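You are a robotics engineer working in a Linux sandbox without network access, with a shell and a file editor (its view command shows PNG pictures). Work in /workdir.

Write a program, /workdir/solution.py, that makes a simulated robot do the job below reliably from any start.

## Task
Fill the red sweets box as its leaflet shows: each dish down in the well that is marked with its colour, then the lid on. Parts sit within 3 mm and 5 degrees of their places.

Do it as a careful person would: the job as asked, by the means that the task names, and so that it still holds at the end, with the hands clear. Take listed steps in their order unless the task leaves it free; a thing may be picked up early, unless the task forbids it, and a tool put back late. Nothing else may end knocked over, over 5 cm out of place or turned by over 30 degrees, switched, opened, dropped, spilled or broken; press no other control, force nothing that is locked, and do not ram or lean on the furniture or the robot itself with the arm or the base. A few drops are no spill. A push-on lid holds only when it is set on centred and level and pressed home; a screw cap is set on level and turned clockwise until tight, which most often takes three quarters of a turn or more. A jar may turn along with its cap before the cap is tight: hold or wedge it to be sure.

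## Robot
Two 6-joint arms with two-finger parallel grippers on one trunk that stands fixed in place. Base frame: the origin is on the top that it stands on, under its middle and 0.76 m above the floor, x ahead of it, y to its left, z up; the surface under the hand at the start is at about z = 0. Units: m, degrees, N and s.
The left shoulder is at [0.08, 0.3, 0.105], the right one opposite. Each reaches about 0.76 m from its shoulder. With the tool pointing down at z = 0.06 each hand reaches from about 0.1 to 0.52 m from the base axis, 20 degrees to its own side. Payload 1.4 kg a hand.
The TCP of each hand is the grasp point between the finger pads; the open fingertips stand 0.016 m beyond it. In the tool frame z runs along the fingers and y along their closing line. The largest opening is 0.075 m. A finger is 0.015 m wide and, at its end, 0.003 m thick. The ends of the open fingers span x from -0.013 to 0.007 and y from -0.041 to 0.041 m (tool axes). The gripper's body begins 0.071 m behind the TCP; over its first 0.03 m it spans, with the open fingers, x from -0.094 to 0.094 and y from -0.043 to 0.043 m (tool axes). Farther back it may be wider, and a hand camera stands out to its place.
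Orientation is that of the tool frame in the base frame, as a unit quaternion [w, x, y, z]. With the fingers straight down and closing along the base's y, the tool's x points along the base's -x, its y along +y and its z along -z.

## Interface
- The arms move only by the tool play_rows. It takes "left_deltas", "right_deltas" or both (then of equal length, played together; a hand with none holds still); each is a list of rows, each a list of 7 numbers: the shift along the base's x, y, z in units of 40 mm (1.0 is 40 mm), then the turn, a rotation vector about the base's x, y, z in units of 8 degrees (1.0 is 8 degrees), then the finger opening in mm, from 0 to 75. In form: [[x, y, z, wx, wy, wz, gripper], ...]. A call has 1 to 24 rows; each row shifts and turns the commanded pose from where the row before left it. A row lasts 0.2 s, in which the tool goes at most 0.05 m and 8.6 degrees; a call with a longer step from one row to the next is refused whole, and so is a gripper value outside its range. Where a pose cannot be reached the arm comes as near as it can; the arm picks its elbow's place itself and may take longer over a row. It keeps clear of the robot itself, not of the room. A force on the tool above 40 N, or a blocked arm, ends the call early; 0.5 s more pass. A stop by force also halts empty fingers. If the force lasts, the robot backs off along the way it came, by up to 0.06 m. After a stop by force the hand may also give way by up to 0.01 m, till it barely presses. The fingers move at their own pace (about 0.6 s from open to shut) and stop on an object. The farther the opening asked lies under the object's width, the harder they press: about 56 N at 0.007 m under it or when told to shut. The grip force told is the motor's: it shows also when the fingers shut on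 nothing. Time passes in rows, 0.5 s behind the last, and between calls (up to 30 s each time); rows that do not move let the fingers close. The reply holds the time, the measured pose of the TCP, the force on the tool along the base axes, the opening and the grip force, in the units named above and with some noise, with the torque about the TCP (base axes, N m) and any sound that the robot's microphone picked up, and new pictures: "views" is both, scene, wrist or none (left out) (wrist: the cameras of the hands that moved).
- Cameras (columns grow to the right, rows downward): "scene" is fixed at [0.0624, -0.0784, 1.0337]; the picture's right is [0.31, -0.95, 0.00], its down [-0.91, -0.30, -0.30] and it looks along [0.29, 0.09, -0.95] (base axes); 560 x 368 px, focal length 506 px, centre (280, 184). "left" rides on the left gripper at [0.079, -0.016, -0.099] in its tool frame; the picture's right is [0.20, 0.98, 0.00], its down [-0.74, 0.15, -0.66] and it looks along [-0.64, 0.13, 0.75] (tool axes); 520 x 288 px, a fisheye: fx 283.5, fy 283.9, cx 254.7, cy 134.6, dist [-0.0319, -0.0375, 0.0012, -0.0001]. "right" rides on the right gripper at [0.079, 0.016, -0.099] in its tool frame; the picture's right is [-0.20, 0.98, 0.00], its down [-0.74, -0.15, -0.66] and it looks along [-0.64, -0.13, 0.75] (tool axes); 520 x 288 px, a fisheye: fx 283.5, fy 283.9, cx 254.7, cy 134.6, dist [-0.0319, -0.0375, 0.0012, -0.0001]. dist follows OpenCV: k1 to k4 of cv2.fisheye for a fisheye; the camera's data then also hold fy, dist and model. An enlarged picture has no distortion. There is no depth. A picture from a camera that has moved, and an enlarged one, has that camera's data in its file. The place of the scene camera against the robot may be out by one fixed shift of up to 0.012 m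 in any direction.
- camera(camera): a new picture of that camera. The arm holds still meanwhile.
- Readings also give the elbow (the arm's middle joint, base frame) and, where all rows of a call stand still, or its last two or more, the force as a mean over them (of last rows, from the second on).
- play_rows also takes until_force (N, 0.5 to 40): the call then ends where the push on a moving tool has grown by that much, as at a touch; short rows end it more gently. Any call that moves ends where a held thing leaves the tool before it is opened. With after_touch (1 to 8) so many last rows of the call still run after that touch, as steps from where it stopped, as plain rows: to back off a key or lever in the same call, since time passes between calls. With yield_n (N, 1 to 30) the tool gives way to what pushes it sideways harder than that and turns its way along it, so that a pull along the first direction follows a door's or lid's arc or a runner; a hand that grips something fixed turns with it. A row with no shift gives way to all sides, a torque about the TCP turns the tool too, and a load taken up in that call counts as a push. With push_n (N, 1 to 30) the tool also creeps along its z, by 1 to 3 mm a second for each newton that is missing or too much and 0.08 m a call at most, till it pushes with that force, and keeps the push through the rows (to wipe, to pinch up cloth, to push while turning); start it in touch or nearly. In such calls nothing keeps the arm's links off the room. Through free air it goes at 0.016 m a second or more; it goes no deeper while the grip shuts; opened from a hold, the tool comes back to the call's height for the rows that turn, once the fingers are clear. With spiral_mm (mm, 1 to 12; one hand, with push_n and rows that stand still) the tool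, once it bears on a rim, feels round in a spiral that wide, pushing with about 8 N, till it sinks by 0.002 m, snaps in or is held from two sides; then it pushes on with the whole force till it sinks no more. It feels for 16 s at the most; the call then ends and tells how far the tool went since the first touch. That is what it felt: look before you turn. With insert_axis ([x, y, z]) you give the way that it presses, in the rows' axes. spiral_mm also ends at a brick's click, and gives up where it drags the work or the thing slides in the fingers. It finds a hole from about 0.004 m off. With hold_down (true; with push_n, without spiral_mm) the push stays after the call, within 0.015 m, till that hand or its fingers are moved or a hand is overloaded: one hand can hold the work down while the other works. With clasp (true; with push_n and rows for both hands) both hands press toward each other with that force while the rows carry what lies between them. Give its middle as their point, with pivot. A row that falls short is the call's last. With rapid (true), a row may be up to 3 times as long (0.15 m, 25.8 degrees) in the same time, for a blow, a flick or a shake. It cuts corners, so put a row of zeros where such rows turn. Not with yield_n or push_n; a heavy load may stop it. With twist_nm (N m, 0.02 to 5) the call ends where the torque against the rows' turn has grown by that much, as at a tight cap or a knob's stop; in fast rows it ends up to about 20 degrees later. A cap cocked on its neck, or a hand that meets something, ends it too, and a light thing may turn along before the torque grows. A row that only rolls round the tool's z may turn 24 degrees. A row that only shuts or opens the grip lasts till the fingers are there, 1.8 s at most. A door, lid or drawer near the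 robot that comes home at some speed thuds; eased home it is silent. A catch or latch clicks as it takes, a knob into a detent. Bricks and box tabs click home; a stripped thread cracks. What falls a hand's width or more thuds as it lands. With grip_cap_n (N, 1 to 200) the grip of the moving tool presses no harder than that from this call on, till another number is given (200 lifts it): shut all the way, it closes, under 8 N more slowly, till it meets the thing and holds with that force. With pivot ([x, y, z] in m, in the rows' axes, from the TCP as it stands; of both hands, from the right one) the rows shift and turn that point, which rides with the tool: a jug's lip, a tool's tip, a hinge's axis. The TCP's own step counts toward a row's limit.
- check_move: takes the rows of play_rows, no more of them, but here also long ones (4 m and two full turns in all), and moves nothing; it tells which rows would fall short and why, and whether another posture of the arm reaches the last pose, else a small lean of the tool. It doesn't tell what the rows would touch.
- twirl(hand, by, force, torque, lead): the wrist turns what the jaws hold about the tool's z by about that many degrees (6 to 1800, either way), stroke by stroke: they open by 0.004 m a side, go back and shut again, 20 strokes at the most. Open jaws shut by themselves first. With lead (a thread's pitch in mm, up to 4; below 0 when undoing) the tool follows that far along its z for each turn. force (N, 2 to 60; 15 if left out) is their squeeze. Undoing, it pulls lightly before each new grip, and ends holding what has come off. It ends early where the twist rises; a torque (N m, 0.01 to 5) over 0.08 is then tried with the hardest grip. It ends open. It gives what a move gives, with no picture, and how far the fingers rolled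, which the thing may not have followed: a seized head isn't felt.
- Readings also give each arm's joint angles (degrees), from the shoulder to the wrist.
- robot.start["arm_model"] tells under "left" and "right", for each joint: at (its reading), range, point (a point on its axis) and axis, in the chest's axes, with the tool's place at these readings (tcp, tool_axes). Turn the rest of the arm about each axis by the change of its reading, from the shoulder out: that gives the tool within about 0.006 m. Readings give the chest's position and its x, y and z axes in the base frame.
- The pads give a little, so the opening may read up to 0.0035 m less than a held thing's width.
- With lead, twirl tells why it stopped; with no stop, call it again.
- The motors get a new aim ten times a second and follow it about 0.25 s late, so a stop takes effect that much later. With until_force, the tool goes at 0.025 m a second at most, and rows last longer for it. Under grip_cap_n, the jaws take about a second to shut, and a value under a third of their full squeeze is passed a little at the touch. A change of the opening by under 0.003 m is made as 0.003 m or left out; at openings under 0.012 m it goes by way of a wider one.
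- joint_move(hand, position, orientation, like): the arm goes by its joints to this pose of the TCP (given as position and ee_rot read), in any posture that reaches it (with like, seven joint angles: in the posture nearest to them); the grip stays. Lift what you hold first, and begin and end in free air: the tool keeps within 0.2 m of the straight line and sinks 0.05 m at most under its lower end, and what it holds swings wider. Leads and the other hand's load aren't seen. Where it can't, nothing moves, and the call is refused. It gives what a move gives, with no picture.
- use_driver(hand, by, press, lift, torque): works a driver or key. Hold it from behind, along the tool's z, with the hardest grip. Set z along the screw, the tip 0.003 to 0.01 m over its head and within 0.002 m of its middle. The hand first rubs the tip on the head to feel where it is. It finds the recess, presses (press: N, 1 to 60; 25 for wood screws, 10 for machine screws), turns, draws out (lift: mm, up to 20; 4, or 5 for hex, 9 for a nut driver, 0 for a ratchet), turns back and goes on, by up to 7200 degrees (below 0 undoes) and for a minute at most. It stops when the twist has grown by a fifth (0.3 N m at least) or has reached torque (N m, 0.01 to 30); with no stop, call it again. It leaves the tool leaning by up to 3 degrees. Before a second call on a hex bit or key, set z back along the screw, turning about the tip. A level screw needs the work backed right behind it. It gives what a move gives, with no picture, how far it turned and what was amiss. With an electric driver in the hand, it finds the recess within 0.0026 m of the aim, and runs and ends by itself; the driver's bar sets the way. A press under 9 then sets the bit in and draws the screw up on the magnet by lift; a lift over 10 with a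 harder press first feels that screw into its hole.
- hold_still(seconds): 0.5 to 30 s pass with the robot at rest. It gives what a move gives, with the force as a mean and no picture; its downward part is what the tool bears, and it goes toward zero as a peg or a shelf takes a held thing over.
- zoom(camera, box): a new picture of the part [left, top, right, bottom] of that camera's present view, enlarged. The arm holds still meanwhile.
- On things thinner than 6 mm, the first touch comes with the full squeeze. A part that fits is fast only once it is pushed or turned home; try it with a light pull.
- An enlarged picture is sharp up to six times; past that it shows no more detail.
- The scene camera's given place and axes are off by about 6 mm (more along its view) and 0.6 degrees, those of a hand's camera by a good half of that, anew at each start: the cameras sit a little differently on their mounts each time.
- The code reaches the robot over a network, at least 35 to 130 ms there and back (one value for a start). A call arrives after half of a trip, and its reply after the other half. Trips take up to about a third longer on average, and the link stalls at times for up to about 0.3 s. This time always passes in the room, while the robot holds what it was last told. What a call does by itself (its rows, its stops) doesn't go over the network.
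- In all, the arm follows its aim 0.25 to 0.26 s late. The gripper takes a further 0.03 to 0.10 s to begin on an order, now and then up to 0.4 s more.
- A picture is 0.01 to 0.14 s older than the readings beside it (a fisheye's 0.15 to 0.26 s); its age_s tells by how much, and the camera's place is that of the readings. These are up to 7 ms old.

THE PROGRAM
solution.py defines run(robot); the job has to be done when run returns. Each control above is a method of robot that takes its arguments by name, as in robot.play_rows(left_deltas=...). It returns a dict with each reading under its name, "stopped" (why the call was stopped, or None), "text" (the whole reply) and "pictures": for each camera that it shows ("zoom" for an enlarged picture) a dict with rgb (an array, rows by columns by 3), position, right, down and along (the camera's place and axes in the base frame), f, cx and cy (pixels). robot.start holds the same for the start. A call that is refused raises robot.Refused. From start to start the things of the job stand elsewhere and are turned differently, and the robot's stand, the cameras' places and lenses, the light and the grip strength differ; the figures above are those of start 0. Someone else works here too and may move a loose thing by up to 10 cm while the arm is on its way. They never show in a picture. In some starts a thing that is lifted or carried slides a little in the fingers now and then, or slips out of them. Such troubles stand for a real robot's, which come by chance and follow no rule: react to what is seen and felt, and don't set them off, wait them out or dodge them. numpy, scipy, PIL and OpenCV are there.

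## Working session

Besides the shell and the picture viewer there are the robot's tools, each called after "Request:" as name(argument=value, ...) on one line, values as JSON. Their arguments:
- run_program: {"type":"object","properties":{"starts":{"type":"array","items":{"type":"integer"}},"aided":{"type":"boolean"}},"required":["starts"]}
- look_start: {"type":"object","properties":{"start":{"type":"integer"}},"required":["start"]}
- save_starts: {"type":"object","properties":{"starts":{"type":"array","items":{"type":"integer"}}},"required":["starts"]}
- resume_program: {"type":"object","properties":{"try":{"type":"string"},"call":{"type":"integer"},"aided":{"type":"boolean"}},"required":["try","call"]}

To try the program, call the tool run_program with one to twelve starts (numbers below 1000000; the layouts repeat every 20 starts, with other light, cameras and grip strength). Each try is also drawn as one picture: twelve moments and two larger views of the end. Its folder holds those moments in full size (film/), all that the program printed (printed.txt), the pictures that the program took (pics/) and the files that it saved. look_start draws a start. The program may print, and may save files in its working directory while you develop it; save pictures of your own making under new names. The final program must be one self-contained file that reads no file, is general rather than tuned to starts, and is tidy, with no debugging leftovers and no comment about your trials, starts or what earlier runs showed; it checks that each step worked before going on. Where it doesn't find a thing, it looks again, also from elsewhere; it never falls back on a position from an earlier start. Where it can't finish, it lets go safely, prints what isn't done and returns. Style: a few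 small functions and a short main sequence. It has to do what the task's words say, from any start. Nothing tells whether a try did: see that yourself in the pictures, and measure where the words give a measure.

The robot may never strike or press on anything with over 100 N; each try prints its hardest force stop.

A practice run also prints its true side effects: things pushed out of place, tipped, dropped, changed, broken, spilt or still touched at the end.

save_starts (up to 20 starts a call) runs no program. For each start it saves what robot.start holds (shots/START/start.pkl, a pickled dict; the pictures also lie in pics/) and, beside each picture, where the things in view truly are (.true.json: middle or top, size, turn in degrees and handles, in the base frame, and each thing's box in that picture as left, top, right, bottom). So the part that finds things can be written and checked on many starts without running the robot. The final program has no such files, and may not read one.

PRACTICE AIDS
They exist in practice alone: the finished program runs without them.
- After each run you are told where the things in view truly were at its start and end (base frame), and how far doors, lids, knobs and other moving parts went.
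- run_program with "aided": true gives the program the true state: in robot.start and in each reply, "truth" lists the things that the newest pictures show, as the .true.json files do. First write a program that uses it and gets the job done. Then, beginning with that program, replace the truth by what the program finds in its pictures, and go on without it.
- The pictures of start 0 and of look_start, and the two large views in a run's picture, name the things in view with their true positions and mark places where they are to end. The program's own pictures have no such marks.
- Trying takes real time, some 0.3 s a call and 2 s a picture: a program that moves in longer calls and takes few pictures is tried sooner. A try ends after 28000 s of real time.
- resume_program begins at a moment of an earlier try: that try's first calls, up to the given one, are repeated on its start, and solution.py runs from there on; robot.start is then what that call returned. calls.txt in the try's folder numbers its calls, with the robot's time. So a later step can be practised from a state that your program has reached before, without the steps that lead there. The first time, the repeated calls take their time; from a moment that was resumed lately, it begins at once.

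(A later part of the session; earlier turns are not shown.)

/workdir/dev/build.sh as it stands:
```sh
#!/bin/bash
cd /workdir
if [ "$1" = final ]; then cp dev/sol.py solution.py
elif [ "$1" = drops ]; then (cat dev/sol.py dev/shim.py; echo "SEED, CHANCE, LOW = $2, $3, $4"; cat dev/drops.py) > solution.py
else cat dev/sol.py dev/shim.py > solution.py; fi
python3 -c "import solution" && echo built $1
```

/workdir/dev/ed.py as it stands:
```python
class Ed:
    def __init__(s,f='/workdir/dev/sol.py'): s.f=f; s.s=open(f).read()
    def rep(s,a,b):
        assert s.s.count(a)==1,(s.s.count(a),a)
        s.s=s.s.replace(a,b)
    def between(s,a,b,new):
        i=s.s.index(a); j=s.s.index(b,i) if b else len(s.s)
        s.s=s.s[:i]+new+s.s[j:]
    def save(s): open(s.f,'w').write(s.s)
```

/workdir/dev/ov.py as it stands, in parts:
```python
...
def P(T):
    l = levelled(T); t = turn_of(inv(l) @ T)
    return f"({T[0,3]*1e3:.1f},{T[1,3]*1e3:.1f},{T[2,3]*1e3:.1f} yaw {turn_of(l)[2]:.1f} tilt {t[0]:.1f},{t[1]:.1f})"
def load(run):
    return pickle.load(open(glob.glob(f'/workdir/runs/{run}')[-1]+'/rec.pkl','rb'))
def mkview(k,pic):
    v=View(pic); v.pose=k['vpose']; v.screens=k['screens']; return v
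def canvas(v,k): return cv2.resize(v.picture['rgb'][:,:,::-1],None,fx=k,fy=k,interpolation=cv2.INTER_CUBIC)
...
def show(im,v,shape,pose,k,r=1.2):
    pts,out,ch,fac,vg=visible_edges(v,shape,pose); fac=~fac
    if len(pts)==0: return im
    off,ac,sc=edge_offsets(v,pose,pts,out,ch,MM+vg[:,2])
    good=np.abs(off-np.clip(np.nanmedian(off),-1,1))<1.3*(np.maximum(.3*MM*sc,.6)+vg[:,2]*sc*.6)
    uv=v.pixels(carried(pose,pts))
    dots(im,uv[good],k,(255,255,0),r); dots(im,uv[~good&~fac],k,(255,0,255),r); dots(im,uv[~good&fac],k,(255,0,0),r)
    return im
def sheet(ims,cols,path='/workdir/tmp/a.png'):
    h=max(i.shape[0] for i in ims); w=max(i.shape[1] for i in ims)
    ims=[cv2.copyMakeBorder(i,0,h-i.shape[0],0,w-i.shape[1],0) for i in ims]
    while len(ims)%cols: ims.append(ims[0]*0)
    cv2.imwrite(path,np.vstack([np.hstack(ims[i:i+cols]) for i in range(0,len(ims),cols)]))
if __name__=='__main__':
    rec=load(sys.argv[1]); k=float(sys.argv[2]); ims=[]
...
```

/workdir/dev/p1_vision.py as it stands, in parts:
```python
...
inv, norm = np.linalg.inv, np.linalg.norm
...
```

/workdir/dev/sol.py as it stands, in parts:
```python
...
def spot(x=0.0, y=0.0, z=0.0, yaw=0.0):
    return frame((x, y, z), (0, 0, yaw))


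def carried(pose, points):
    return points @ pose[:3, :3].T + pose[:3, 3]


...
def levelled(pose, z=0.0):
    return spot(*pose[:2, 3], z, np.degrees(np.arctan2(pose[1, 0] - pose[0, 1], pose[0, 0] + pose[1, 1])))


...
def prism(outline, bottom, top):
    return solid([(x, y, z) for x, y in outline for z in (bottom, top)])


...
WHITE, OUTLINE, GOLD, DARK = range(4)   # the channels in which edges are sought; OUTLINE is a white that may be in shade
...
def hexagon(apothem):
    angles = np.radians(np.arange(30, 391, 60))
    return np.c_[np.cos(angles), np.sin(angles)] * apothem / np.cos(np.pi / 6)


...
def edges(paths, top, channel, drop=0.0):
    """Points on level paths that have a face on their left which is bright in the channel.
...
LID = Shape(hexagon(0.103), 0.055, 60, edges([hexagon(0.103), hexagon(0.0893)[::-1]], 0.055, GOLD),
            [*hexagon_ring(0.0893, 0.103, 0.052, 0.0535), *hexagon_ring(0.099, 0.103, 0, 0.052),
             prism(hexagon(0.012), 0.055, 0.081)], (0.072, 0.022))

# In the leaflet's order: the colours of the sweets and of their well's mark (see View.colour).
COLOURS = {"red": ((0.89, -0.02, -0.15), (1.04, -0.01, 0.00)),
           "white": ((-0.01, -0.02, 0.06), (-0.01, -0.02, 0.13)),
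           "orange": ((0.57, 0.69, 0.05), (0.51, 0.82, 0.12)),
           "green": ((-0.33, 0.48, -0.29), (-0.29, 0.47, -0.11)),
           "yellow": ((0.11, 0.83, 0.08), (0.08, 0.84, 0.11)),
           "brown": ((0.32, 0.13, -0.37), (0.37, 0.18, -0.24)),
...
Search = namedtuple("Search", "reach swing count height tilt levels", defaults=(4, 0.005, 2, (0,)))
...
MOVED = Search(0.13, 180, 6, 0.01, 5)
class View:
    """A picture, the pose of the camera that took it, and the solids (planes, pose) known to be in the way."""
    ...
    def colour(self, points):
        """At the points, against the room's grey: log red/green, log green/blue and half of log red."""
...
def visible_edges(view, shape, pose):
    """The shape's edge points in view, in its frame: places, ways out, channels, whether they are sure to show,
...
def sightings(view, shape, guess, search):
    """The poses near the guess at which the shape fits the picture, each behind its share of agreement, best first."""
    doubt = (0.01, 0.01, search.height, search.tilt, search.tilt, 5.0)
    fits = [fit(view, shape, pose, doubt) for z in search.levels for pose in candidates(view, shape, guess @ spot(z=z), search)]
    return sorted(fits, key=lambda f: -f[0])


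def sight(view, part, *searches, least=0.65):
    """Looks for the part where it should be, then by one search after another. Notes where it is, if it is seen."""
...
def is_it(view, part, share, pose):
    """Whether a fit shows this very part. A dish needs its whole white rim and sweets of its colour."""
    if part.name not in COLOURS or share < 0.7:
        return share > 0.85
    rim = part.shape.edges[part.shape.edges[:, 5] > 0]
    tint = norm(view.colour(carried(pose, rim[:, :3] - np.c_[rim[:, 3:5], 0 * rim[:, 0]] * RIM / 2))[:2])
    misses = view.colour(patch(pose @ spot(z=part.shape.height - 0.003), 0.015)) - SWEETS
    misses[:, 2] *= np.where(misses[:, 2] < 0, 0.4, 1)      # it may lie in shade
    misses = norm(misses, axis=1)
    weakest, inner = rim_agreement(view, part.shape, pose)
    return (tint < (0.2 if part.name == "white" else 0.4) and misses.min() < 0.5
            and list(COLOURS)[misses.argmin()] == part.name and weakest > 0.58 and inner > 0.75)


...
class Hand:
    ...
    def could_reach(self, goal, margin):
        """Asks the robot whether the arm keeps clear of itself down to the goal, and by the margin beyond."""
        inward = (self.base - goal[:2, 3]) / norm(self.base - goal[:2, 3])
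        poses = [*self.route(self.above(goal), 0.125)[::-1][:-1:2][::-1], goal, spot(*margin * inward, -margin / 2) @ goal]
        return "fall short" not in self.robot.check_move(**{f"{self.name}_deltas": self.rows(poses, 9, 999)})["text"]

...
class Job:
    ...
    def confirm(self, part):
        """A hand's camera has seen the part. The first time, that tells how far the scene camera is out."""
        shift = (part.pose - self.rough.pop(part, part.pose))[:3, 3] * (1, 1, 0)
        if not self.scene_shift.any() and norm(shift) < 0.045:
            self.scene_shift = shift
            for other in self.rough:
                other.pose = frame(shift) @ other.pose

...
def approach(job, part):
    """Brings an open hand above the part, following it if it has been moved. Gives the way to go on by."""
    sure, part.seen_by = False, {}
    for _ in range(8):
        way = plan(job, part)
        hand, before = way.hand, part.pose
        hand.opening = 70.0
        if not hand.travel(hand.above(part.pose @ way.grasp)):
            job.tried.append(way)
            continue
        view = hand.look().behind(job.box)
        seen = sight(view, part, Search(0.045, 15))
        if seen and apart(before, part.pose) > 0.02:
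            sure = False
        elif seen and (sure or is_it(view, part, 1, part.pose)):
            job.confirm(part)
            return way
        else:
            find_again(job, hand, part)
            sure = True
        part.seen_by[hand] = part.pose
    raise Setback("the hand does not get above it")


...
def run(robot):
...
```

View /workdir/tmp/a.png

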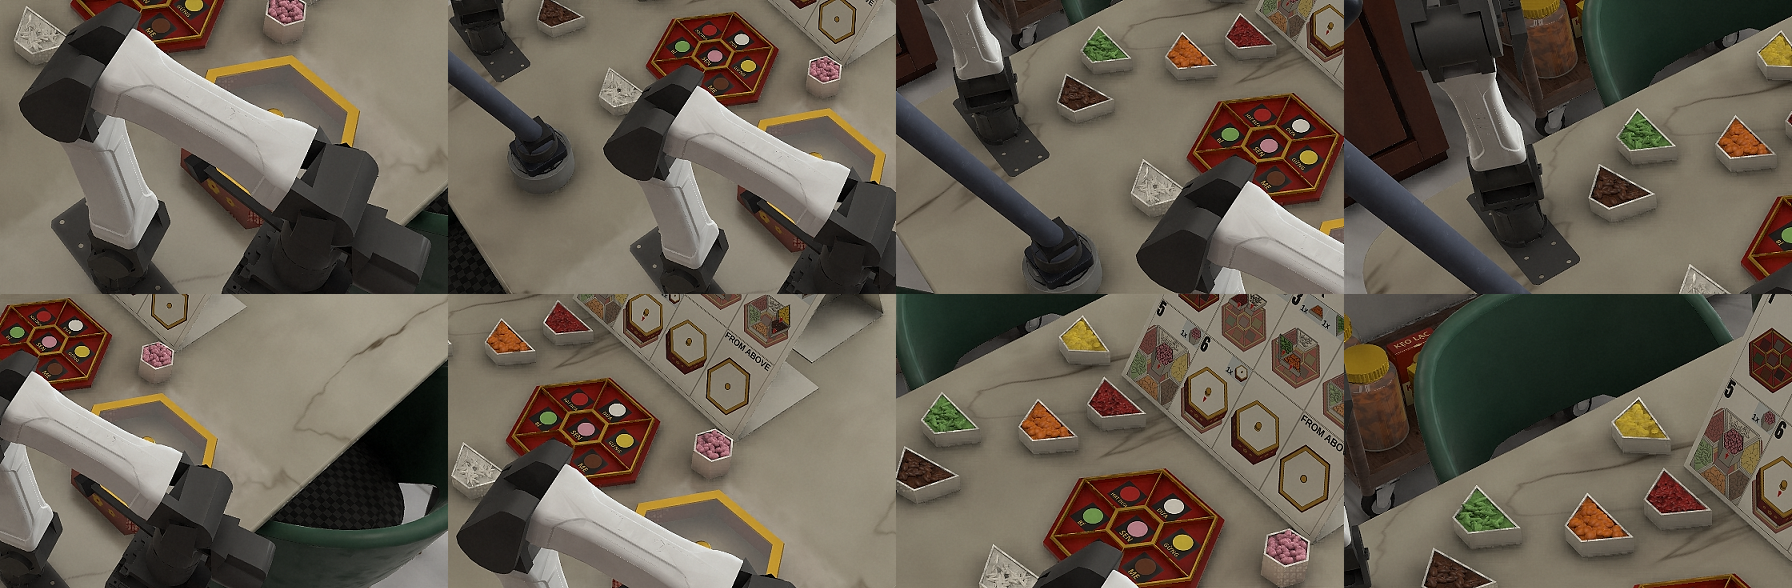

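```bash
cd /workdir; sed -n 1,10p runs/024_start216/log.txt | cut -c1-150; cat > dev/t31.py <<'E'
import sys; sys.path.insert(0,'/workdir/dev')
from ov import *
R=load('024_start216')
ims=[]
for name,a,pic in R:
    if name=='sight' and a['name']=='look' and 20<a['n']<=33:
        v=mkview(a,pic); im=canvas(v,1)
        for place in (spot(.17,0),spot(.3,0)):
          f=sightings(v,LID,place,MOVED._replace(reach=.14,count=3))
          print(a['n'],[('%.2f'%s,P(b),len(list(visible_edges(v,LID,b))[0]),len(LID.edges)) for s,b in f if s>.6])
          if f[0][0]>.7: show(im,v,LID,f[0][1],1,.8)
        ims.append(im)
rec=[r for r in R if r[0]!='sight']
pl=[spot(x,y) for x, y in np.mgrid[0.2:0.46:2j, -0.34:0.38:4j].reshape(2, -1).T]
zs=[r for r in rec[14:27] if r[0]=='zoom']
for (n,k,r),place in zip(zs,pl):
    v=View(r['pictures']['zoom']); im=canvas(v,.8)
    f=sightings(v,LID,place,MOVED._replace(reach=.14,count=3))
    print(k['box'],[('%.2f'%a,P(b)) for a,b in f if a>.5])
    if place[1,3]<-.3: ims.append(im)
sheet(ims,3)
E
python3 dev/t31.py
```

```text
  [3 5s] left 20 rows d [-278.9  151.9    9.9] [-0.   0.2 69.9] -> [120.5 451.8 139.2] F [-0.2, 2.0, 0.5] gap 0.075  
  [4 10s] right 20 rows d [-279.2 -152.     9.4] [  0.    0.4 -70. ] -> [ 121.5 -451.4  139.1] F [-0.3, -0.1, -1.0] gap 0.075  
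  [14 26s] left 18 rows d [ 239.5 -111.8   10.8] [  0.    0.1 -70. ] -> [359.9 335.8 151.5] F [-1.9, 0.3, -0.8] gap 0.075  
  [15 30s] right 18 rows d [238.5 111.4  10.9] [-0.   0.1 69.6] -> [ 359.5 -341.3  150.7] F [-1.7, 0.0, -0.8] gap 0.075  
  [25 38s] right 18 rows d [-239.5 -108.7  -10.7] [  0.2   0.1 -69.7] -> [ 120.  -449.7  140.9] F [0.6, -0.5, 0.5] gap 0.075  
  [26 43s] left 21 rows d [-217.4 -260.7  -11.5] [ -5.5  -7.7 -70.1] -> [140.8  79.  138.6] F [0.9, 0.7, -0.2] gap 0.075  
  [28 46s] left 9 rows d [109.2 -16.5   1.4] [-0.2 -0.2 18.7] -> [250.3  60.1 141.1] F [-0.5, 1.1, -0.8] gap 0.075  
  [30 48s] left 9 rows d [117.6  -9.7  -1.1] [ 0.3 -0.  12.3] -> [370.2  50.3 138.7] F [-2.1, 1.1, -0.8] gap 0.075  
  [32 52s] left 15 rows d [-181.    97.     1.3] [ -0.1   0.1 -10.6] -> [188.3 149.7 139.6] F [1.5, -1.1, 1.0] gap 0.075  
[33 52s] < survey box(360.1,-12.5,0.0 yaw -0.4 tilt 0.0,0.0) red(480.5,191.1,0.0 yaw -1.6 tilt 0.0,0.0) white(177.3,21.6,0.0 yaw 9.9 tilt 0.0,0.0) ora
27 []
27 []
29 []
29 []
31 []
31 []
33 [('0.90', '(303.3,28.3,-0.6 yaw 0.5 tilt -2.0,0.4)', 195, 312), ('0.74', '(304.2,7.6,1.2 yaw 0.9 tilt -0.0,1.6)', 211, 312)]
33 [('0.74', '(304.2,7.6,1.2 yaw 0.9 tilt -0.0,1.6)', 211, 312), ('0.62', '(338.4,23.2,-3.1 yaw 2.1 tilt 0.8,0.2)', 207, 312)]
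[199, 217, 445, 368] [('0.78', '(320.4,-304.9,-7.0 yaw 2.3 tilt -0.2,0.7)')]
[146, 165, 364, 360] [('0.53', '(336.7,-34.6,-2.0 yaw -0.4 tilt -0.4,3.4)')]
[102, 121, 299, 285] []
[65, 84, 246, 224] []
[288, 170, 514, 368] [('0.76', '(320.2,-304.9,-6.8 yaw 2.3 tilt -0.1,0.7)')]
[231, 125, 434, 293] []
[183, 88, 367, 231] []
[143, 55, 311, 179] []
```

View /workdir/tmp/a.png

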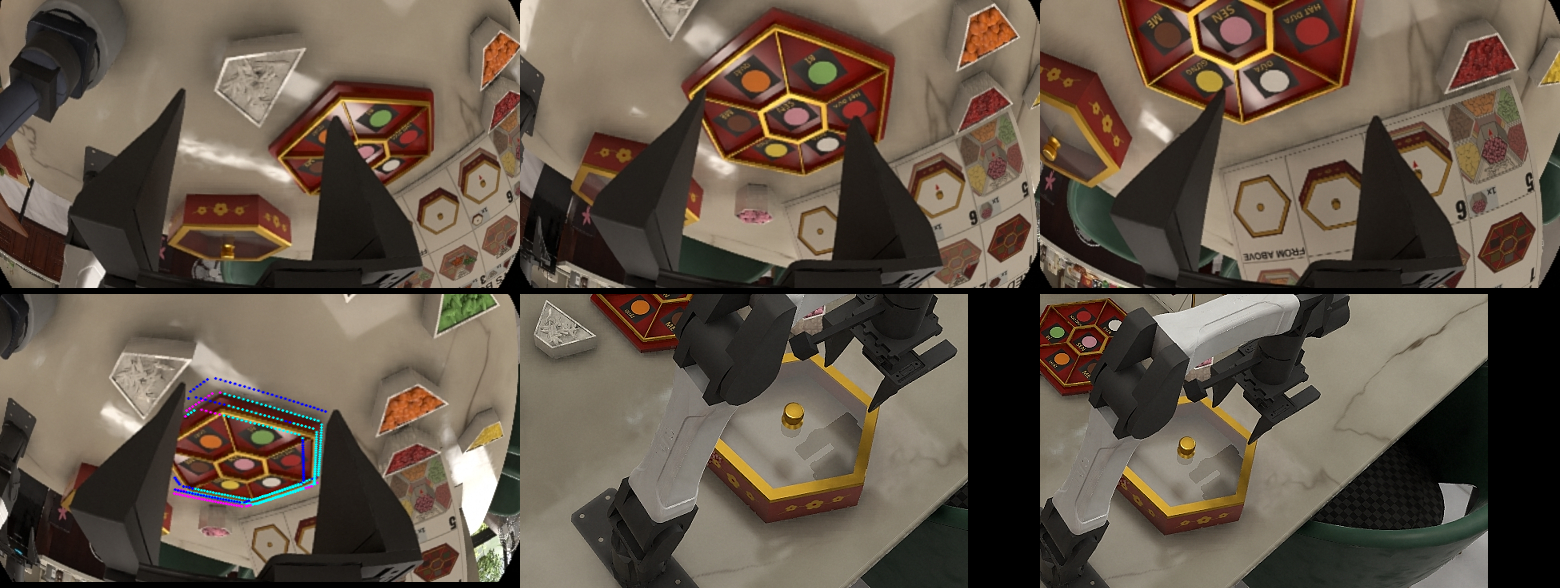

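```bash
cd /workdir; cat > dev/t32.py <<'E'
import sys; sys.path.insert(0,'/workdir/dev')
from ov import *
from multiprocessing import Pool
np.set_printoptions(precision=2)
BAND=edges([hexagon(0.096)],0.055,GOLD)[:,:3]
def one(run):
    R=pickle.load(open(run+'/rec.pkl','rb')); out=[]
    for name,a,pic in R:
        if name=='sight' and a['name']=='lid' and a['ok']:
            v=mkview(a,pic); out.append(('hand',v.colour(carried(a['pose'],BAND)),0,run[-8:],a['n']))
    rec=[r for r in R if r[0]!='sight']
    pl=[spot(x,y) for x, y in np.mgrid[0.2:0.46:2j, -0.34:0.38:4j].reshape(2, -1).T]
    zs=[r for r in rec[:14] if r[0]=='zoom']
    if len(zs)==8:
      for (n,k,r),place in zip(zs,pl):
        v=View(r['pictures']['zoom'])
        for s,p in sightings(v,LID,place,MOVED._replace(reach=.14,count=3)):
            if s>.5: out.append(('scene',v.colour(carried(p,BAND)),s,run[-8:],P(p)))
    looks=[(a,pic) for name,a,pic in R if name=='sight' and a['name']=='box' and a['ok']][:40:5]
    for a,pic in looks:
        v=mkview(a,pic)
        for s,p in sightings(v,LID,levelled(a['pose']),MOVED._replace(reach=.1,count=3)):
            if s>.6: out.append(('false',v.colour(carried(p,BAND)),s,run[-8:],P(p)))
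    return out
if __name__=='__main__':
    runs=sorted(glob.glob('/workdir/runs/02[124]_*'))
    o=sum(Pool(6).map(one,runs),[])
    pickle.dump(o,open('/workdir/tmp/lid.pkl','wb'))
    for kind in ('hand','false'):
        c=np.array([x[1] for x in o if x[0]==kind]); print(kind,len(c)); print(np.percentile(c,[0,1,5,50,95,99,100],axis=0))
    print(sorted([(round(x[2],2),x[1].astype(float).round(2).tolist(),x[3],x[4][:22]) for x in o if x[0]=='false'])[::-1][:12])
    for lo,hi in ((.5,.6),(.6,.7),(.7,.85),(.85,1.1)):
        c=[x for x in o if x[0]=='scene' and lo<=x[2]<hi]; print(lo,len(c),np.percentile([x[1][1] for x in c],[0,10,50,90,100]))
    for x in o:
        if x[0]=='scene' and .65<x[2]<.85: print(x)
E
nproc; time python3 dev/t32.py
```

```text
2
hand 315
[[-0.05  0.33 -0.21]
 [-0.02  0.59 -0.2 ]
 [ 0.1   0.65 -0.13]
 [ 0.2   0.82  0.02]
 [ 0.25  0.95  0.2 ]
 [ 0.28  0.98  0.23]
 [ 0.3   1.    0.26]]
false 17
[[-0.01 -0.04 -0.26]
 [-0.01 -0.03 -0.25]
 [-0.   -0.   -0.23]
 [ 0.02  0.04 -0.08]
 [ 0.61  0.86 -0.02]
 [ 0.79  0.93  0.  ]
 [ 0.83  0.95  0.01]]
[(np.float64(0.69), [0.83, 0.95, -0.26], 'start205', '(382.4,-25.3,-2.4 yaw '), (np.float64(0.69), [0.02, 0.07, -0.15], 'start207', '(355.9,53.8,-4.7 yaw -'), (np.float64(0.66), [0.01, 0.02, -0.04], 'start119', '(351.8,34.2,-2.2 yaw 1'), (np.float64(0.65), [0.5, 0.84, -0.22], 'start119', '(397.3,51.0,-0.5 yaw 0'), (np.float64(0.64), [0.55, 0.19, -0.17], 'start156', '(334.8,16.7,-10.0 yaw '), (np.float64(0.64), [0.01, 0.04, 0.01], 'start114', '(350.6,28.6,-1.0 yaw -'), (np.float64(0.64), [0.01, 0.03, -0.05], 'start158', '(355.8,34.0,5.7 yaw -1'), (np.float64(0.64), [-0.01, 0.01, -0.03], 'start205', '(338.1,42.8,-1.3 yaw -'), (np.float64(0.63), [0.44, 0.76, -0.21], 'start200', '(393.4,-36.8,0.3 yaw 0'), (np.float64(0.62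), [0.03, 0.07, -0.21], 'start117', '(349.5,27.9,-3.3 yaw 0'), (np.float64(0.62), [0.02, 0.04, -0.07], 'start116', '(349.2,33.1,2.1 yaw 0.'), (np.float64(0.62), [0.01, 0.04, -0.1], 'start159', '(342.9,49.8,-3.1 yaw 0')]
0.5 97 [-0.07 -0.04  0.02  0.33  0.88]
0.6 34 [-0.07 -0.03  0.07  0.62  0.87]
0.7 10 [-0.05 -0.    0.1   0.88  0.89]
0.85 30 [0.38 0.88 0.93 1.   1.01]
('scene', array([ 1.07,  0.13, -0.21], dtype=float32), np.float64(0.7642276422764228), 'start114', '(335.9,-8.9,13.0 yaw 0.6 tilt 1.1,1.0)')
('scene', array([0.16, 0.88, 0.19], dtype=float32), np.float64(0.7021276595744681), 'start120', '(243.1,-308.2,-5.6 yaw 9.0 tilt -1.9,-0.4)')
('scene', array([ 1.  ,  0.04, -0.14], dtype=float32), np.float64(0.7357142857142858), 'start140', '(336.1,-11.1,3.0 yaw -1.5 tilt 0.4,0.2)')
('scene', array([ 0.11,  0.  , -0.07], dtype=float32), np.float64(0.7096774193548387), 'start140', '(328.3,-21.5,11.0 yaw -1.7 tilt 2.0,3.6)')
('scene', array([ 0.37,  0.14, -0.11], dtype=float32), np.float64(0.684931506849315), 'start140', '(327.2,0.1,13.7 yaw -1.6 tilt -2.0,4.3)')
('scene', array([ 0.24, -0.05, -0.13], dtype=float32), np.float64(0.7697841726618705), 'start140', '(322.8,-16.3,9.3 yaw -1.3 tilt 1.4,-0.2)')
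('scene', array([ 0.8 ,  0.2 , -0.39], dtype=float32), np.float64(0.7323943661971831), 'start144', '(323.5,10.3,6.0 yaw 0.2 tilt 0.8,0.7)')
('scene', array([ 0.82,  0.19, -0.23], dtype=float32), np.float64(0.7167630057803468), 'start144', '(323.1,10.3,6.1 yaw 0.2 tilt 0.8,1.0)')
('scene', array([ 0.92,  0.08, -0.21], dtype=float32), np.float64(0.7459016393442623), 'start158', '(336.1,-12.6,14.3 yaw -0.0 tilt 0.6,0.8)')
('scene', array([0.17, 0.89, 0.15], dtype=float32), np.float64(0.7310924369747899), 'start207', '(296.5,-272.4,-4.9 yaw -7.0 tilt 0.3,0.6)')
('scene', array([ 0.78,  0.02, -0.18], dtype=float32), np.float64(0.7379310344827587), 'start218', '(335.1,-6.0,16.1 yaw -0.1 tilt -0.0,0.2)')
real	1m32.384s
user	2m56.659s
sys	0m4.120s
```

```bash
cd /workdir; python3 - <<'E'
import pickle,numpy as np
o=pickle.load(open('tmp/lid.pkl','rb'))
for x in o:
    d=np.linalg.norm(x[1][:2]-(.2,.85))
    if (x[0]=='hand' or x[2]>.85) and d>.25: print(x[0],x[1].round(2),x[2:],d)
    if x[0]!='hand' and x[2]<.85 and d<.4: print('low',x[0],x[1].round(2),x[2:],d)
E
```

```text
hand [0.07 0.59 0.19] (0, 'start112', 280) 0.2878843144383759
hand [-0.    0.61  0.19] (0, 'start112', 281) 0.31881864858805836
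low scene [ 0.18  0.86 -0.04] (np.float64(0.634453781512605), 'start115', '(271.4,-275.8,-5.0 yaw 4.7 tilt 0.4,-0.2)') 0.022833249322810955
hand [-0.05  0.33  0.22] (0, 'start119', 245) 0.5815911990176665
hand [-0.04  0.37  0.19] (0, 'start119', 246) 0.5415904427580742
hand [-0.01  0.62  0.24] (0, 'start119', 248) 0.3108137931338389
hand [0.06 0.59 0.24] (0, 'start119', 250) 0.29493497228728915
low false [ 0.5   0.84 -0.22] (np.float64(0.65), 'start119', '(397.3,51.0,-0.5 yaw 0.5 tilt -0.3,0.8)') 0.30096097211717726
low scene [0.16 0.88 0.19] (np.float64(0.7021276595744681), 'start120', '(243.1,-308.2,-5.6 yaw 9.0 tilt -1.9,-0.4)') 0.05060529593974236
hand [-0.05  0.59  0.1 ] (0, 'start143', 265) 0.36109196934023285
scene [-0.06  0.38  0.12] (np.float64(1.0), 'start143', '(297.9,-336.9,-3.2 yaw -5.2 tilt -0.5,0.4)') 0.533108998223743
low scene [ 0.16  0.65 -0.08] (np.float64(0.537117903930131), 'start150', '(318.7,-220.6,-0.9 yaw -1.2 tilt 0.0,2.2)') 0.20688840191362695
low scene [ 0.2   0.64 -0.13] (np.float64(0.6157635467980296), 'start156', '(367.3,-318.0,1.1 yaw 4.4 tilt 0.2,-0.0)') 0.21026907920809007
hand [ 0.22  0.59 -0.1 ] (0, 'start159', 254) 0.2647418227406619
hand [ 0.23  0.59 -0.1 ] (0, 'start159', 256) 0.262108504610194
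low scene [ 0.19  0.88 -0.02] (np.float64(0.5707762557077626), 'start200', '(236.7,-334.2,-2.3 yaw 9.2 tilt -1.0,2.0)') 0.03318255468632136
low false [ 0.44  0.76 -0.21] (np.float64(0.6265060240963856), 'start200', '(393.4,-36.8,0.3 yaw 0.1 tilt -1.8,0.2)') 0.25175314617186184
hand [0.05 0.63 0.2 ] (0, 'start202', 453) 0.2640180124954707
hand [0.05 0.62 0.18] (0, 'start202', 457) 0.2765401881236742
low scene [0.17 0.89 0.15] (np.float64(0.7310924369747899), 'start207', '(296.5,-272.4,-4.9 yaw -7.0 tilt 0.3,0.6)') 0.05283479240041607
low scene [ 0.17  0.77 -0.06] (np.float64(0.5352112676056338), 'start211', '(245.6,-270.5,-0.3 yaw -4.5 tilt -0.3,0.2)') 0.08962985428326596
low scene [0.18 0.86 0.14] (np.float64(0.6355555555555555), 'start216', '(321.6,-304.2,-9.0 yaw 2.1 tilt -0.0,-0.2)') 0.022247170781095036
low scene [0.17 0.87 0.11] (np.float64(0.64), 'start216', '(321.7,-304.1,-9.3 yaw 2.2 tilt 0.1,-0.1)') 0.031922738101670865
```

```bash
cd /workdir/dev; python3 - <<'E'
from ed import *
e=Ed()
e.rep('''             prism(hexagon(0.012), 0.055, 0.081)], (0.072, 0.022))
''','''             prism(hexagon(0.012), 0.055, 0.081)], (0.072, 0.022))
LID_BAND = edges([hexagon(0.096)], LID.height, GOLD)[:, :3]
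''')
e.rep('''    """Whether a fit shows this very part. A dish needs its whole white rim and sweets of its colour."""
    if part.name not in COLOURS or share < 0.7:
        return share > 0.85
''','''    """Whether a fit shows this very part: the lid by its gold band, a dish by its white rim and its sweets' colour."""
    if part.name == "box" or share < 0.7:
        return share > 0.85
    if part.shape is LID:
        return view.colour(carried(pose, LID_BAND)) @ (-1, 1, 0) > 0.3
''')
e.rep('''        seen = sight(view, part, Search(0.045, 15))
''','''        seen = sight(view, part, Search(0.045, 15, 3, levels=(0, 0.01, -0.01)))
''')
e.rep('''            job.confirm(part)
            return way
        else:''','''            job.confirm(part)
            if hand in part.seen_by or hand.could_reach(part.pose @ way.grasp, 0.005):
                return way
        else:''')
e.save()
E
cat evsurvey.py | head -40; ./build.sh
```

```text
import sys,glob,pickle,numpy as np,cv2
from evfit import mod
from multiprocessing import Pool
class Stop(Exception): pass
def work(a):
    f,run=a; m=mod(f)
    rec=[x for x in pickle.load(open(run+'/rec.pkl','rb')) if x[0]!='sight']
    i=[n for n,_,_ in rec].index('zoom')-1
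    it=iter(rec[i:])
    class R:
        start=rec[0][2]
        def camera(s,**k): return next(it)[2]
        def zoom(s,**k): return next(it)[2]
    job=m.Job(R()); shares={}
    m.lookouts=lambda job:[m.scene_views(job)]
    is0=m.is_it
    def is_it(v,p,s,pose):
        ok=is0(v,p,s,pose)
        if ok: shares[p.name]=max(s,shares.get(p.name,0))
        return ok
    m.is_it=is_it
    m.survey(job)
    return [(shares.get(p.name,0),*p.pose[:2,3]) for p in job.loose()]
if __name__=='__main__':
    runs=sorted(glob.glob('/workdir/runs/015_*')+glob.glob('/workdir/runs/02[12]_*')); res=[]
    for f in sys.argv[1:]:
        with Pool(2) as p: R=np.array(p.map(work,[(f,r) for r in runs]))
        res.append(R); s=R[...,0]
        print(f,'missed',(s==0).sum(0),'min',np.where(s>0,s,9).min(0).round(2),'p10',np.nanpercentile(np.where(s>0,s,np.nan),10,axis=0).round(2))
        print([ (runs[i][-8:],j) for i,j in zip(*np.nonzero(np.linalg.norm(R[...,1:]-res[0][...,1:],axis=-1)>.004))])
built
```

Request:
run_program(starts=[222,224,236,242,244,220,221,223,226,228,229,230])

```text
start 222: the program ran to its end; ended at 397 s after 322 calls; force stops 0; side effects: none; picture: runs/025_start222/film.png
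truly, at the start (base frame, m): sweets box base middle [0.355, 0.0, 0.011], turned -90.0 degrees; coconut dish middle [0.261, 0.204, 0.015], turned -83.0 degrees; melon seed dish middle [0.412, 0.202, 0.015], turned -90.0 degrees; winter melon dish middle [0.155, 0.228, 0.015], turned -84.0 degrees; kumquat dish middle [0.157, 0.043, 0.015], turned 85.0 degrees; tamarind dish middle [0.254, 0.351, 0.015], turned -118.0 degrees; ginger dish middle [0.478, 0.336, 0.015], turned -72.0 degrees; lotus seed dish middle [0.47, -0.165, 0.023], turned -80.0 degrees; sweets box lid middle [0.311, -0.308, 0.041], turned -93.0 degrees; sweets box leaflet middle [0.639, 0.113, 0.133], turned -91.0 degrees; dining chair middle [0.55, 0.403, -0.342], turned 0.0 degrees
truly, at the end (base frame, m): sweets box base middle [0.355, 0.0, 0.011], turned -90.0 degrees; coconut dish middle [0.419, -0.001, 0.027], turned -90.0 degrees; melon seed dish middle [0.387, 0.055, 0.027], turned -29.0 degrees; winter melon dish middle [0.323, 0.055, 0.027], turned 30.0 degrees; kumquat dish middle [0.291, -0.001, 0.027], turned 90.0 degrees; tamarind dish middle [0.323, -0.056, 0.027], turned 151.0 degrees; ginger dish middle [0.388, -0.056, 0.027], turned -150.0 degrees; lotus seed dish middle [0.355, 0.0, 0.035], turned -30.0 degrees; sweets box lid middle [0.354, 0.0, 0.053], turned 90.0 degrees
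pink: it is not where it was
lid: it slipped out of the fingers
The box is filled and closed.
calls 322 cpu 43

start 224: the program ran to its end; ended at 334 s after 321 calls; force stops 0; side effects: none; picture: runs/025_start224/film.png
truly, at the start (base frame, m): sweets box base middle [0.355, 0.0, 0.011], turned -90.0 degrees; coconut dish middle [0.169, 0.092, 0.015], turned -32.0 degrees; melon seed dish middle [0.455, 0.198, 0.015], turned -95.0 degrees; winter melon dish middle [0.17, 0.305, 0.015], turned -93.0 degrees; kumquat dish middle [0.289, 0.201, 0.015], turned -107.0 degrees; tamarind dish middle [0.33, 0.353, 0.015], turned -91.0 degrees; ginger dish middle [0.445, 0.365, 0.015], turned -85.0 degrees; lotus seed dish middle [0.47, -0.165, 0.023], turned -80.0 degrees; sweets box lid middle [0.319, -0.277, 0.041], turned -88.0 degrees; sweets box leaflet middle [0.615, 0.065, 0.133], turned -90.0 degrees
truly, at the end (base frame, m): sweets box base middle [0.355, 0.0, 0.011], turned -90.0 degrees; coconut dish middle [0.419, 0.0, 0.027], turned -90.0 degrees; melon seed dish middle [0.387, 0.055, 0.027], turned -30.0 degrees; winter melon dish middle [0.322, 0.055, 0.027], turned 30.0 degrees; kumquat dish middle [0.29, -0.001, 0.027], turned 90.0 degrees; tamarind dish middle [0.322, -0.056, 0.027], turned 150.0 degrees; ginger dish middle [0.388, -0.056, 0.027], turned -150.0 degrees; lotus seed dish middle [0.355, 0.0, 0.035], turned -90.0 degrees; sweets box lid middle [0.355, -0.001, 0.053], turned -30.0 degrees
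The box is filled and closed.
calls 321 cpu 39

start 236: the program ran to its end; ended at 555 s after 386 calls; force stops 0; side effects: none; picture: runs/025_start236/film.png
truly, at the start (base frame, m): sweets box base middle [0.355, 0.0, 0.011], turned -90.0 degrees; coconut dish middle [0.171, 0.031, 0.015], turned -80.0 degrees; melon seed dish middle [0.471, 0.201, 0.015], turned -91.0 degrees; winter melon dish middle [0.265, 0.325, 0.015], turned -90.0 degrees; kumquat dish middle [0.366, 0.225, 0.015], turned -91.0 degrees; tamarind dish middle [0.179, 0.256, 0.015], turned -73.0 degrees; ginger dish middle [0.525, 0.345, 0.015], turned -103.0 degrees; lotus seed dish middle [0.47, -0.165, 0.023], turned -80.0 degrees; sweets box lid middle [0.312, -0.297, 0.041], turned -87.0 degrees; sweets box leaflet middle [0.63, 0.047, 0.133], turned -92.0 degrees
truly, at the end (base frame, m): sweets box base middle [0.355, 0.0, 0.011], turned -90.0 degrees; coconut dish middle [0.419, 0.0, 0.027], turned -91.0 degrees; melon seed dish middle [0.387, 0.056, 0.027], turned -30.0 degrees; winter melon dish middle [0.323, 0.055, 0.027], turned 30.0 degrees; kumquat dish middle [0.291, 0.0, 0.027], turned 90.0 degrees; tamarind dish middle [0.323, -0.056, 0.027], turned 150.0 degrees; ginger dish middle [0.387, -0.055, 0.027], turned -150.0 degrees; lotus seed dish middle [0.415, -0.178, 0.028], turned -74.0 degrees; sweets box lid middle [0.312, -0.297, 0.041], turned -87.0 degrees
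pink: it slipped out of the fingers
pink: it or the box is not to be found
Not in place: pink, lid.
calls 386 cpu 42

start 242: the program ran to its end; ended at 494 s after 979 calls; force stops 0; side effects: none; picture: runs/025_start242/film.png
truly, at the start (base frame, m): sweets box base middle [0.355, 0.0, 0.011], turned -90.0 degrees; coconut dish middle [0.261, 0.204, 0.015], turned -83.0 degrees; melon seed dish middle [0.412, 0.202, 0.015], turned -90.0 degrees; winter melon dish middle [0.155, 0.228, 0.015], turned -84.0 degrees; kumquat dish middle [0.157, 0.043, 0.015], turned 85.0 degrees; tamarind dish middle [0.254, 0.351, 0.015], turned -118.0 degrees; ginger dish middle [0.478, 0.336, 0.015], turned -72.0 degrees; lotus seed dish middle [0.47, -0.165, 0.023], turned -80.0 degrees; sweets box lid middle [0.311, -0.308, 0.041], turned -93.0 degrees; sweets box leaflet middle [0.639, 0.113, 0.133], turned -91.0 degrees; dining chair middle [0.55, 0.403, -0.342], turned 0.0 degrees
truly, at the end (base frame, m): sweets box base middle [0.355, 0.0, 0.011], turned -90.0 degrees; coconut dish middle [0.418, 0.0, 0.027], turned -90.0 degrees; melon seed dish middle [0.386, 0.055, 0.027], turned -30.0 degrees; winter melon dish middle [0.323, 0.055, 0.027], turned 30.0 degrees; kumquat dish middle [0.291, 0.001, 0.027], turned 90.0 degrees; tamarind dish middle [0.322, -0.055, 0.027], turned 150.0 degrees; ginger dish middle [0.386, -0.056, 0.027], turned -150.0 degrees; lotus seed dish middle [0.354, 0.0, 0.035], turned -90.0 degrees; sweets box lid middle [0.354, 0.0, 0.053], turned -30.0 degrees
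green: no hand reaches it
green: no hand reaches it
green: no hand reaches it
green: it slipped out of the fingers
The box is filled and closed.
calls 979 cpu 60

start 244: the program ran to its end; ended at 370 s after 357 calls; force stops 0; side effects: none; picture: runs/025_start244/film.png
truly, at the start (base frame, m): sweets box base middle [0.355, 0.0, 0.011], turned -90.0 degrees; coconut dish middle [0.169, 0.092, 0.015], turned -32.0 degrees; melon seed dish middle [0.455, 0.198, 0.015], turned -95.0 degrees; winter melon dish middle [0.17, 0.305, 0.015], turned -93.0 degrees; kumquat dish middle [0.289, 0.201, 0.015], turned -107.0 degrees; tamarind dish middle [0.33, 0.353, 0.015], turned -91.0 degrees; ginger dish middle [0.445, 0.365, 0.015], turned -85.0 degrees; lotus seed dish middle [0.47, -0.165, 0.023], turned -80.0 degrees; sweets box lid middle [0.319, -0.277, 0.041], turned -88.0 degrees; sweets box leaflet middle [0.615, 0.065, 0.133], turned -90.0 degrees
truly, at the end (base frame, m): sweets box base middle [0.355, 0.0, 0.011], turned -90.0 degrees; coconut dish middle [0.419, 0.0, 0.027], turned -90.0 degrees; melon seed dish middle [0.387, 0.055, 0.027], turned -30.0 degrees; winter melon dish middle [0.323, 0.056, 0.027], turned 30.0 degrees; kumquat dish middle [0.291, 0.0, 0.027], turned 90.0 degrees; tamarind dish middle [0.323, -0.055, 0.027], turned 150.0 degrees; ginger dish middle [0.386, -0.056, 0.027], turned -150.0 degrees; lotus seed dish middle [0.355, 0.0, 0.035], turned -90.0 degrees; sweets box lid middle [0.354, -0.001, 0.053], turned -30.0 degrees
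red: it is not where it was
The box is filled and closed.
calls 357 cpu 44

start 220: the program ran to its end; ended at 331 s after 367 calls; force stops 0; side effects: none; picture: runs/025_start220/film.png
truly, at the start (base frame, m): sweets box base middle [0.359, -0.008, 0.011], turned -91.0 degrees; coconut dish middle [0.18, 0.171, 0.015], turned -92.0 degrees; melon seed dish middle [0.432, 0.192, 0.015], turned -90.0 degrees; winter melon dish middle [0.184, 0.3, 0.015], turned -23.0 degrees; kumquat dish middle [0.344, 0.194, 0.015], turned -83.0 degrees; tamarind dish middle [0.305, 0.362, 0.015], turned -108.0 degrees; ginger dish middle [0.411, 0.327, 0.015], turned -82.0 degrees; lotus seed dish middle [0.174, 0.019, 0.023], turned -61.0 degrees; sweets box lid middle [0.255, -0.298, 0.041], turned -81.0 degrees; sweets box leaflet middle [0.608, 0.108, 0.133], turned -88.0 degrees; dining chair middle [0.55, 0.403, -0.342], turned 0.0 degrees
truly, at the end (base frame, m): sweets box base middle [0.359, -0.008, 0.011], turned -91.0 degrees; coconut dish middle [0.423, -0.01, 0.027], turned -91.0 degrees; melon seed dish middle [0.393, 0.046, 0.027], turned -31.0 degrees; winter melon dish middle [0.328, 0.048, 0.027], turned 29.0 degrees; kumquat dish middle [0.294, -0.006, 0.027], turned 89.0 degrees; tamarind dish middle [0.326, -0.064, 0.027], turned 149.0 degrees; ginger dish middle [0.39, -0.064, 0.027], turned -151.0 degrees; lotus seed dish middle [0.36, -0.008, 0.035], turned -91.0 degrees; sweets box lid middle [0.358, -0.008, 0.053], turned -31.0 degrees
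The box is filled and closed.
calls 367 cpu 44

start 221: the program ran to its end; ended at 322 s after 269 calls; force stops 0; side effects: none; picture: runs/025_start221/film.png
truly, at the start (base frame, m): sweets box base middle [0.355, 0.0, 0.011], turned -90.0 degrees; coconut dish middle [0.166, 0.056, 0.015], turned -75.0 degrees; melon seed dish middle [0.417, 0.199, 0.015], turned -68.0 degrees; winter melon dish middle [0.265, 0.325, 0.015], turned -90.0 degrees; kumquat dish middle [0.182, 0.201, 0.015], turned -45.0 degrees; tamarind dish middle [0.345, 0.34, 0.015], turned -91.0 degrees; ginger dish middle [0.466, 0.342, 0.015], turned -105.0 degrees; lotus seed dish middle [0.47, -0.165, 0.023], turned -80.0 degrees; sweets box lid middle [0.283, -0.276, 0.041], turned -101.0 degrees; sweets box leaflet middle [0.619, 0.02, 0.133], turned -90.0 degrees
truly, at the end (base frame, m): sweets box base middle [0.355, 0.0, 0.011], turned -90.0 degrees; coconut dish middle [0.419, 0.0, 0.027], turned -90.0 degrees; melon seed dish middle [0.387, 0.056, 0.027], turned -30.0 degrees; winter melon dish middle [0.323, 0.055, 0.027], turned 30.0 degrees; kumquat dish middle [0.291, 0.0, 0.027], turned 90.0 degrees; tamarind dish middle [0.322, -0.055, 0.027], turned 150.0 degrees; ginger dish middle [0.388, -0.055, 0.027], turned -150.0 degrees; lotus seed dish middle [0.355, -0.001, 0.035], turned -90.0 degrees; sweets box lid middle [0.354, 0.0, 0.053], turned -90.0 degrees
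The box is filled and closed.
calls 269 cpu 35

start 223: the program ran to its end; ended at 304 s after 265 calls; force stops 0; side effects: none; picture: runs/025_start223/film.png
truly, at the start (base frame, m): sweets box base middle [0.307, 0.005, 0.011], turned -4.0 degrees; coconut dish middle [0.205, 0.2, 0.015], turned -92.0 degrees; melon seed dish middle [0.448, 0.199, 0.015], turned -84.0 degrees; winter melon dish middle [0.193, 0.319, 0.015], turned 157.0 degrees; kumquat dish middle [0.339, 0.2, 0.015], turned -85.0 degrees; tamarind dish middle [0.332, 0.33, 0.015], turned -67.0 degrees; ginger dish middle [0.433, 0.351, 0.015], turned -77.0 degrees; lotus seed dish middle [0.492, -0.165, 0.023], turned -84.0 degrees; sweets box lid middle [0.301, -0.318, 0.041], turned -95.0 degrees; sweets box leaflet middle [0.614, 0.115, 0.133], turned -89.0 degrees
truly, at the end (base frame, m): sweets box base middle [0.307, 0.005, 0.011], turned -4.0 degrees; coconut dish middle [0.312, 0.07, 0.027], turned -4.0 degrees; melon seed dish middle [0.254, 0.04, 0.027], turned 56.0 degrees; winter melon dish middle [0.249, -0.023, 0.027], turned 116.0 degrees; kumquat dish middle [0.303, -0.059, 0.027], turned 176.0 degrees; tamarind dish middle [0.361, -0.03, 0.027], turned -124.0 degrees; ginger dish middle [0.365, 0.035, 0.027], turned -64.0 degrees; lotus seed dish middle [0.307, 0.005, 0.035], turned -64.0 degrees; sweets box lid middle [0.306, 0.005, 0.053], turned -64.0 degrees
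The box is filled and closed.
calls 265 cpu 33

start 226: the program ran to its end; ended at 303 s after 250 calls; force stops 0; side effects: none; picture: runs/025_start226/film.png
truly, at the start (base frame, m): sweets box base middle [0.355, 0.0, 0.011], turned -90.0 degrees; coconut dish middle [0.162, 0.013, 0.015], turned -178.0 degrees; melon seed dish middle [0.449, 0.202, 0.015], turned -81.0 degrees; winter melon dish middle [0.196, 0.268, 0.015], turned 123.0 degrees; kumquat dish middle [0.358, 0.195, 0.015], turned -82.0 degrees; tamarind dish middle [0.323, 0.324, 0.015], turned -85.0 degrees; ginger dish middle [0.495, 0.343, 0.015], turned -82.0 degrees; lotus seed dish middle [0.47, -0.165, 0.023], turned -80.0 degrees; sweets box lid middle [0.314, -0.296, 0.041], turned -85.0 degrees; sweets box leaflet middle [0.631, 0.025, 0.133], turned -88.0 degrees
truly, at the end (base frame, m): sweets box base middle [0.355, 0.0, 0.011], turned -90.0 degrees; coconut dish middle [0.419, 0.0, 0.027], turned -91.0 degrees; melon seed dish middle [0.388, 0.055, 0.027], turned -30.0 degrees; winter melon dish middle [0.323, 0.056, 0.027], turned 30.0 degrees; kumquat dish middle [0.291, 0.001, 0.027], turned 90.0 degrees; tamarind dish middle [0.323, -0.055, 0.027], turned 150.0 degrees; ginger dish middle [0.387, -0.056, 0.027], turned -150.0 degrees; lotus seed dish middle [0.354, 0.0, 0.035], turned -90.0 degrees; sweets box lid middle [0.354, -0.001, 0.053], turned -30.0 degrees
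The box is filled and closed.
calls 250 cpu 35

start 228: the program ran to its end; ended at 281 s after 235 calls; force stops 0; side effects: none; picture: runs/025_start228/film.png
truly, at the start (base frame, m): sweets box base middle [0.355, 0.0, 0.011], turned -90.0 degrees; coconut dish middle [0.163, -0.003, 0.015], turned -50.0 degrees; melon seed dish middle [0.445, 0.2, 0.015], turned -94.0 degrees; winter melon dish middle [0.195, 0.379, 0.015], turned 96.0 degrees; kumquat dish middle [0.261, 0.206, 0.015], turned -102.0 degrees; tamarind dish middle [0.302, 0.346, 0.015], turned -87.0 degrees; ginger dish middle [0.459, 0.338, 0.015], turned -98.0 degrees; lotus seed dish middle [0.466, -0.165, 0.023], turned -84.0 degrees; sweets box lid middle [0.274, -0.271, 0.041], turned -98.0 degrees; sweets box leaflet middle [0.624, 0.04, 0.133], turned -93.0 degrees
truly, at the end (base frame, m): sweets box base middle [0.355, 0.0, 0.011], turned -90.0 degrees; coconut dish middle [0.419, 0.0, 0.027], turned -90.0 degrees; melon seed dish middle [0.387, 0.056, 0.027], turned -30.0 degrees; winter melon dish middle [0.323, 0.056, 0.027], turned 30.0 degrees; kumquat dish middle [0.291, 0.001, 0.027], turned 90.0 degrees; tamarind dish middle [0.322, -0.055, 0.027], turned 150.0 degrees; ginger dish middle [0.387, -0.056, 0.027], turned -150.0 degrees; lotus seed dish middle [0.355, 0.0, 0.035], turned -90.0 degrees; sweets box lid middle [0.354, 0.0, 0.053], turned -90.0 degrees
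The box is filled and closed.
calls 235 cpu 32

start 229: the program ran to its end; ended at 361 s after 284 calls; force stops 0; side effects: none; picture: runs/025_start229/film.png
truly, at the start (base frame, m): sweets box base middle [0.355, 0.0, 0.011], turned -90.0 degrees; coconut dish middle [0.159, 0.048, 0.015], turned 92.0 degrees; melon seed dish middle [0.435, 0.199, 0.015], turned -90.0 degrees; winter melon dish middle [0.207, 0.324, 0.015], turned 143.0 degrees; kumquat dish middle [0.349, 0.23, 0.015], turned -79.0 degrees; tamarind dish middle [0.212, 0.197, 0.015], turned -100.0 degrees; ginger dish middle [0.464, 0.323, 0.015], turned -89.0 degrees; lotus seed dish middle [0.47, -0.165, 0.023], turned -80.0 degrees; sweets box lid middle [0.293, -0.315, 0.041], turned -89.0 degrees; sweets box leaflet middle [0.629, 0.045, 0.133], turned -87.0 degrees
truly, at the end (base frame, m): sweets box base middle [0.355, 0.0, 0.011], turned -90.0 degrees; coconut dish middle [0.419, 0.0, 0.027], turned -91.0 degrees; melon seed dish middle [0.387, 0.055, 0.027], turned -30.0 degrees; winter melon dish middle [0.323, 0.055, 0.027], turned 30.0 degrees; kumquat dish middle [0.291, 0.0, 0.027], turned 90.0 degrees; tamarind dish middle [0.322, -0.056, 0.027], turned 150.0 degrees; ginger dish middle [0.387, -0.056, 0.027], turned -150.0 degrees; lotus seed dish middle [0.355, 0.0, 0.035], turned -90.0 degrees; sweets box lid middle [0.354, -0.001, 0.053], turned -30.0 degrees
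orange: it slipped out of the fingers
The box is filled and closed.
calls 284 cpu 40

start 230: the program ran to its end; ended at 589 s after 433 calls; force stops 0; side effects: none; picture: runs/025_start230/film.png
truly, at the start (base frame, m): sweets box base middle [0.261, 0.037, 0.011], turned 1.0 degrees; coconut dish middle [0.202, 0.229, 0.015], turned -31.0 degrees; melon seed dish middle [0.438, 0.237, 0.015], turned -89.0 degrees; winter melon dish middle [0.152, 0.405, 0.015], turned -122.0 degrees; kumquat dish middle [0.305, 0.236, 0.015], turned -90.0 degrees; tamarind dish middle [0.291, 0.391, 0.015], turned -83.0 degrees; ginger dish middle [0.407, 0.369, 0.015], turned -111.0 degrees; lotus seed dish middle [0.443, -0.002, 0.023], turned -46.0 degrees; sweets box lid middle [0.304, -0.21, 0.041], turned -92.0 degrees; sweets box leaflet middle [0.628, 0.122, 0.133], turned -87.0 degrees
truly, at the end (base frame, m): sweets box base middle [0.261, 0.036, 0.011], turned 1.0 degrees; coconut dish middle [0.26, 0.1, 0.027], turned 1.0 degrees; melon seed dish middle [0.205, 0.067, 0.027], turned 61.0 degrees; winter melon dish middle [0.206, 0.003, 0.027], turned 121.0 degrees; kumquat dish middle [0.262, -0.028, 0.027], turned -179.0 degrees; tamarind dish middle [0.317, 0.004, 0.027], turned -119.0 degrees; ginger dish middle [0.317, 0.069, 0.027], turned -59.0 degrees; lotus seed dish middle [0.261, 0.036, 0.035], turned -59.0 degrees; sweets box lid middle [0.26, 0.035, 0.053], turned -59.0 degrees
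red: it is not where it was
red: the hand does not reach that far
The box is filled and closed.
calls 433 cpu 75
```

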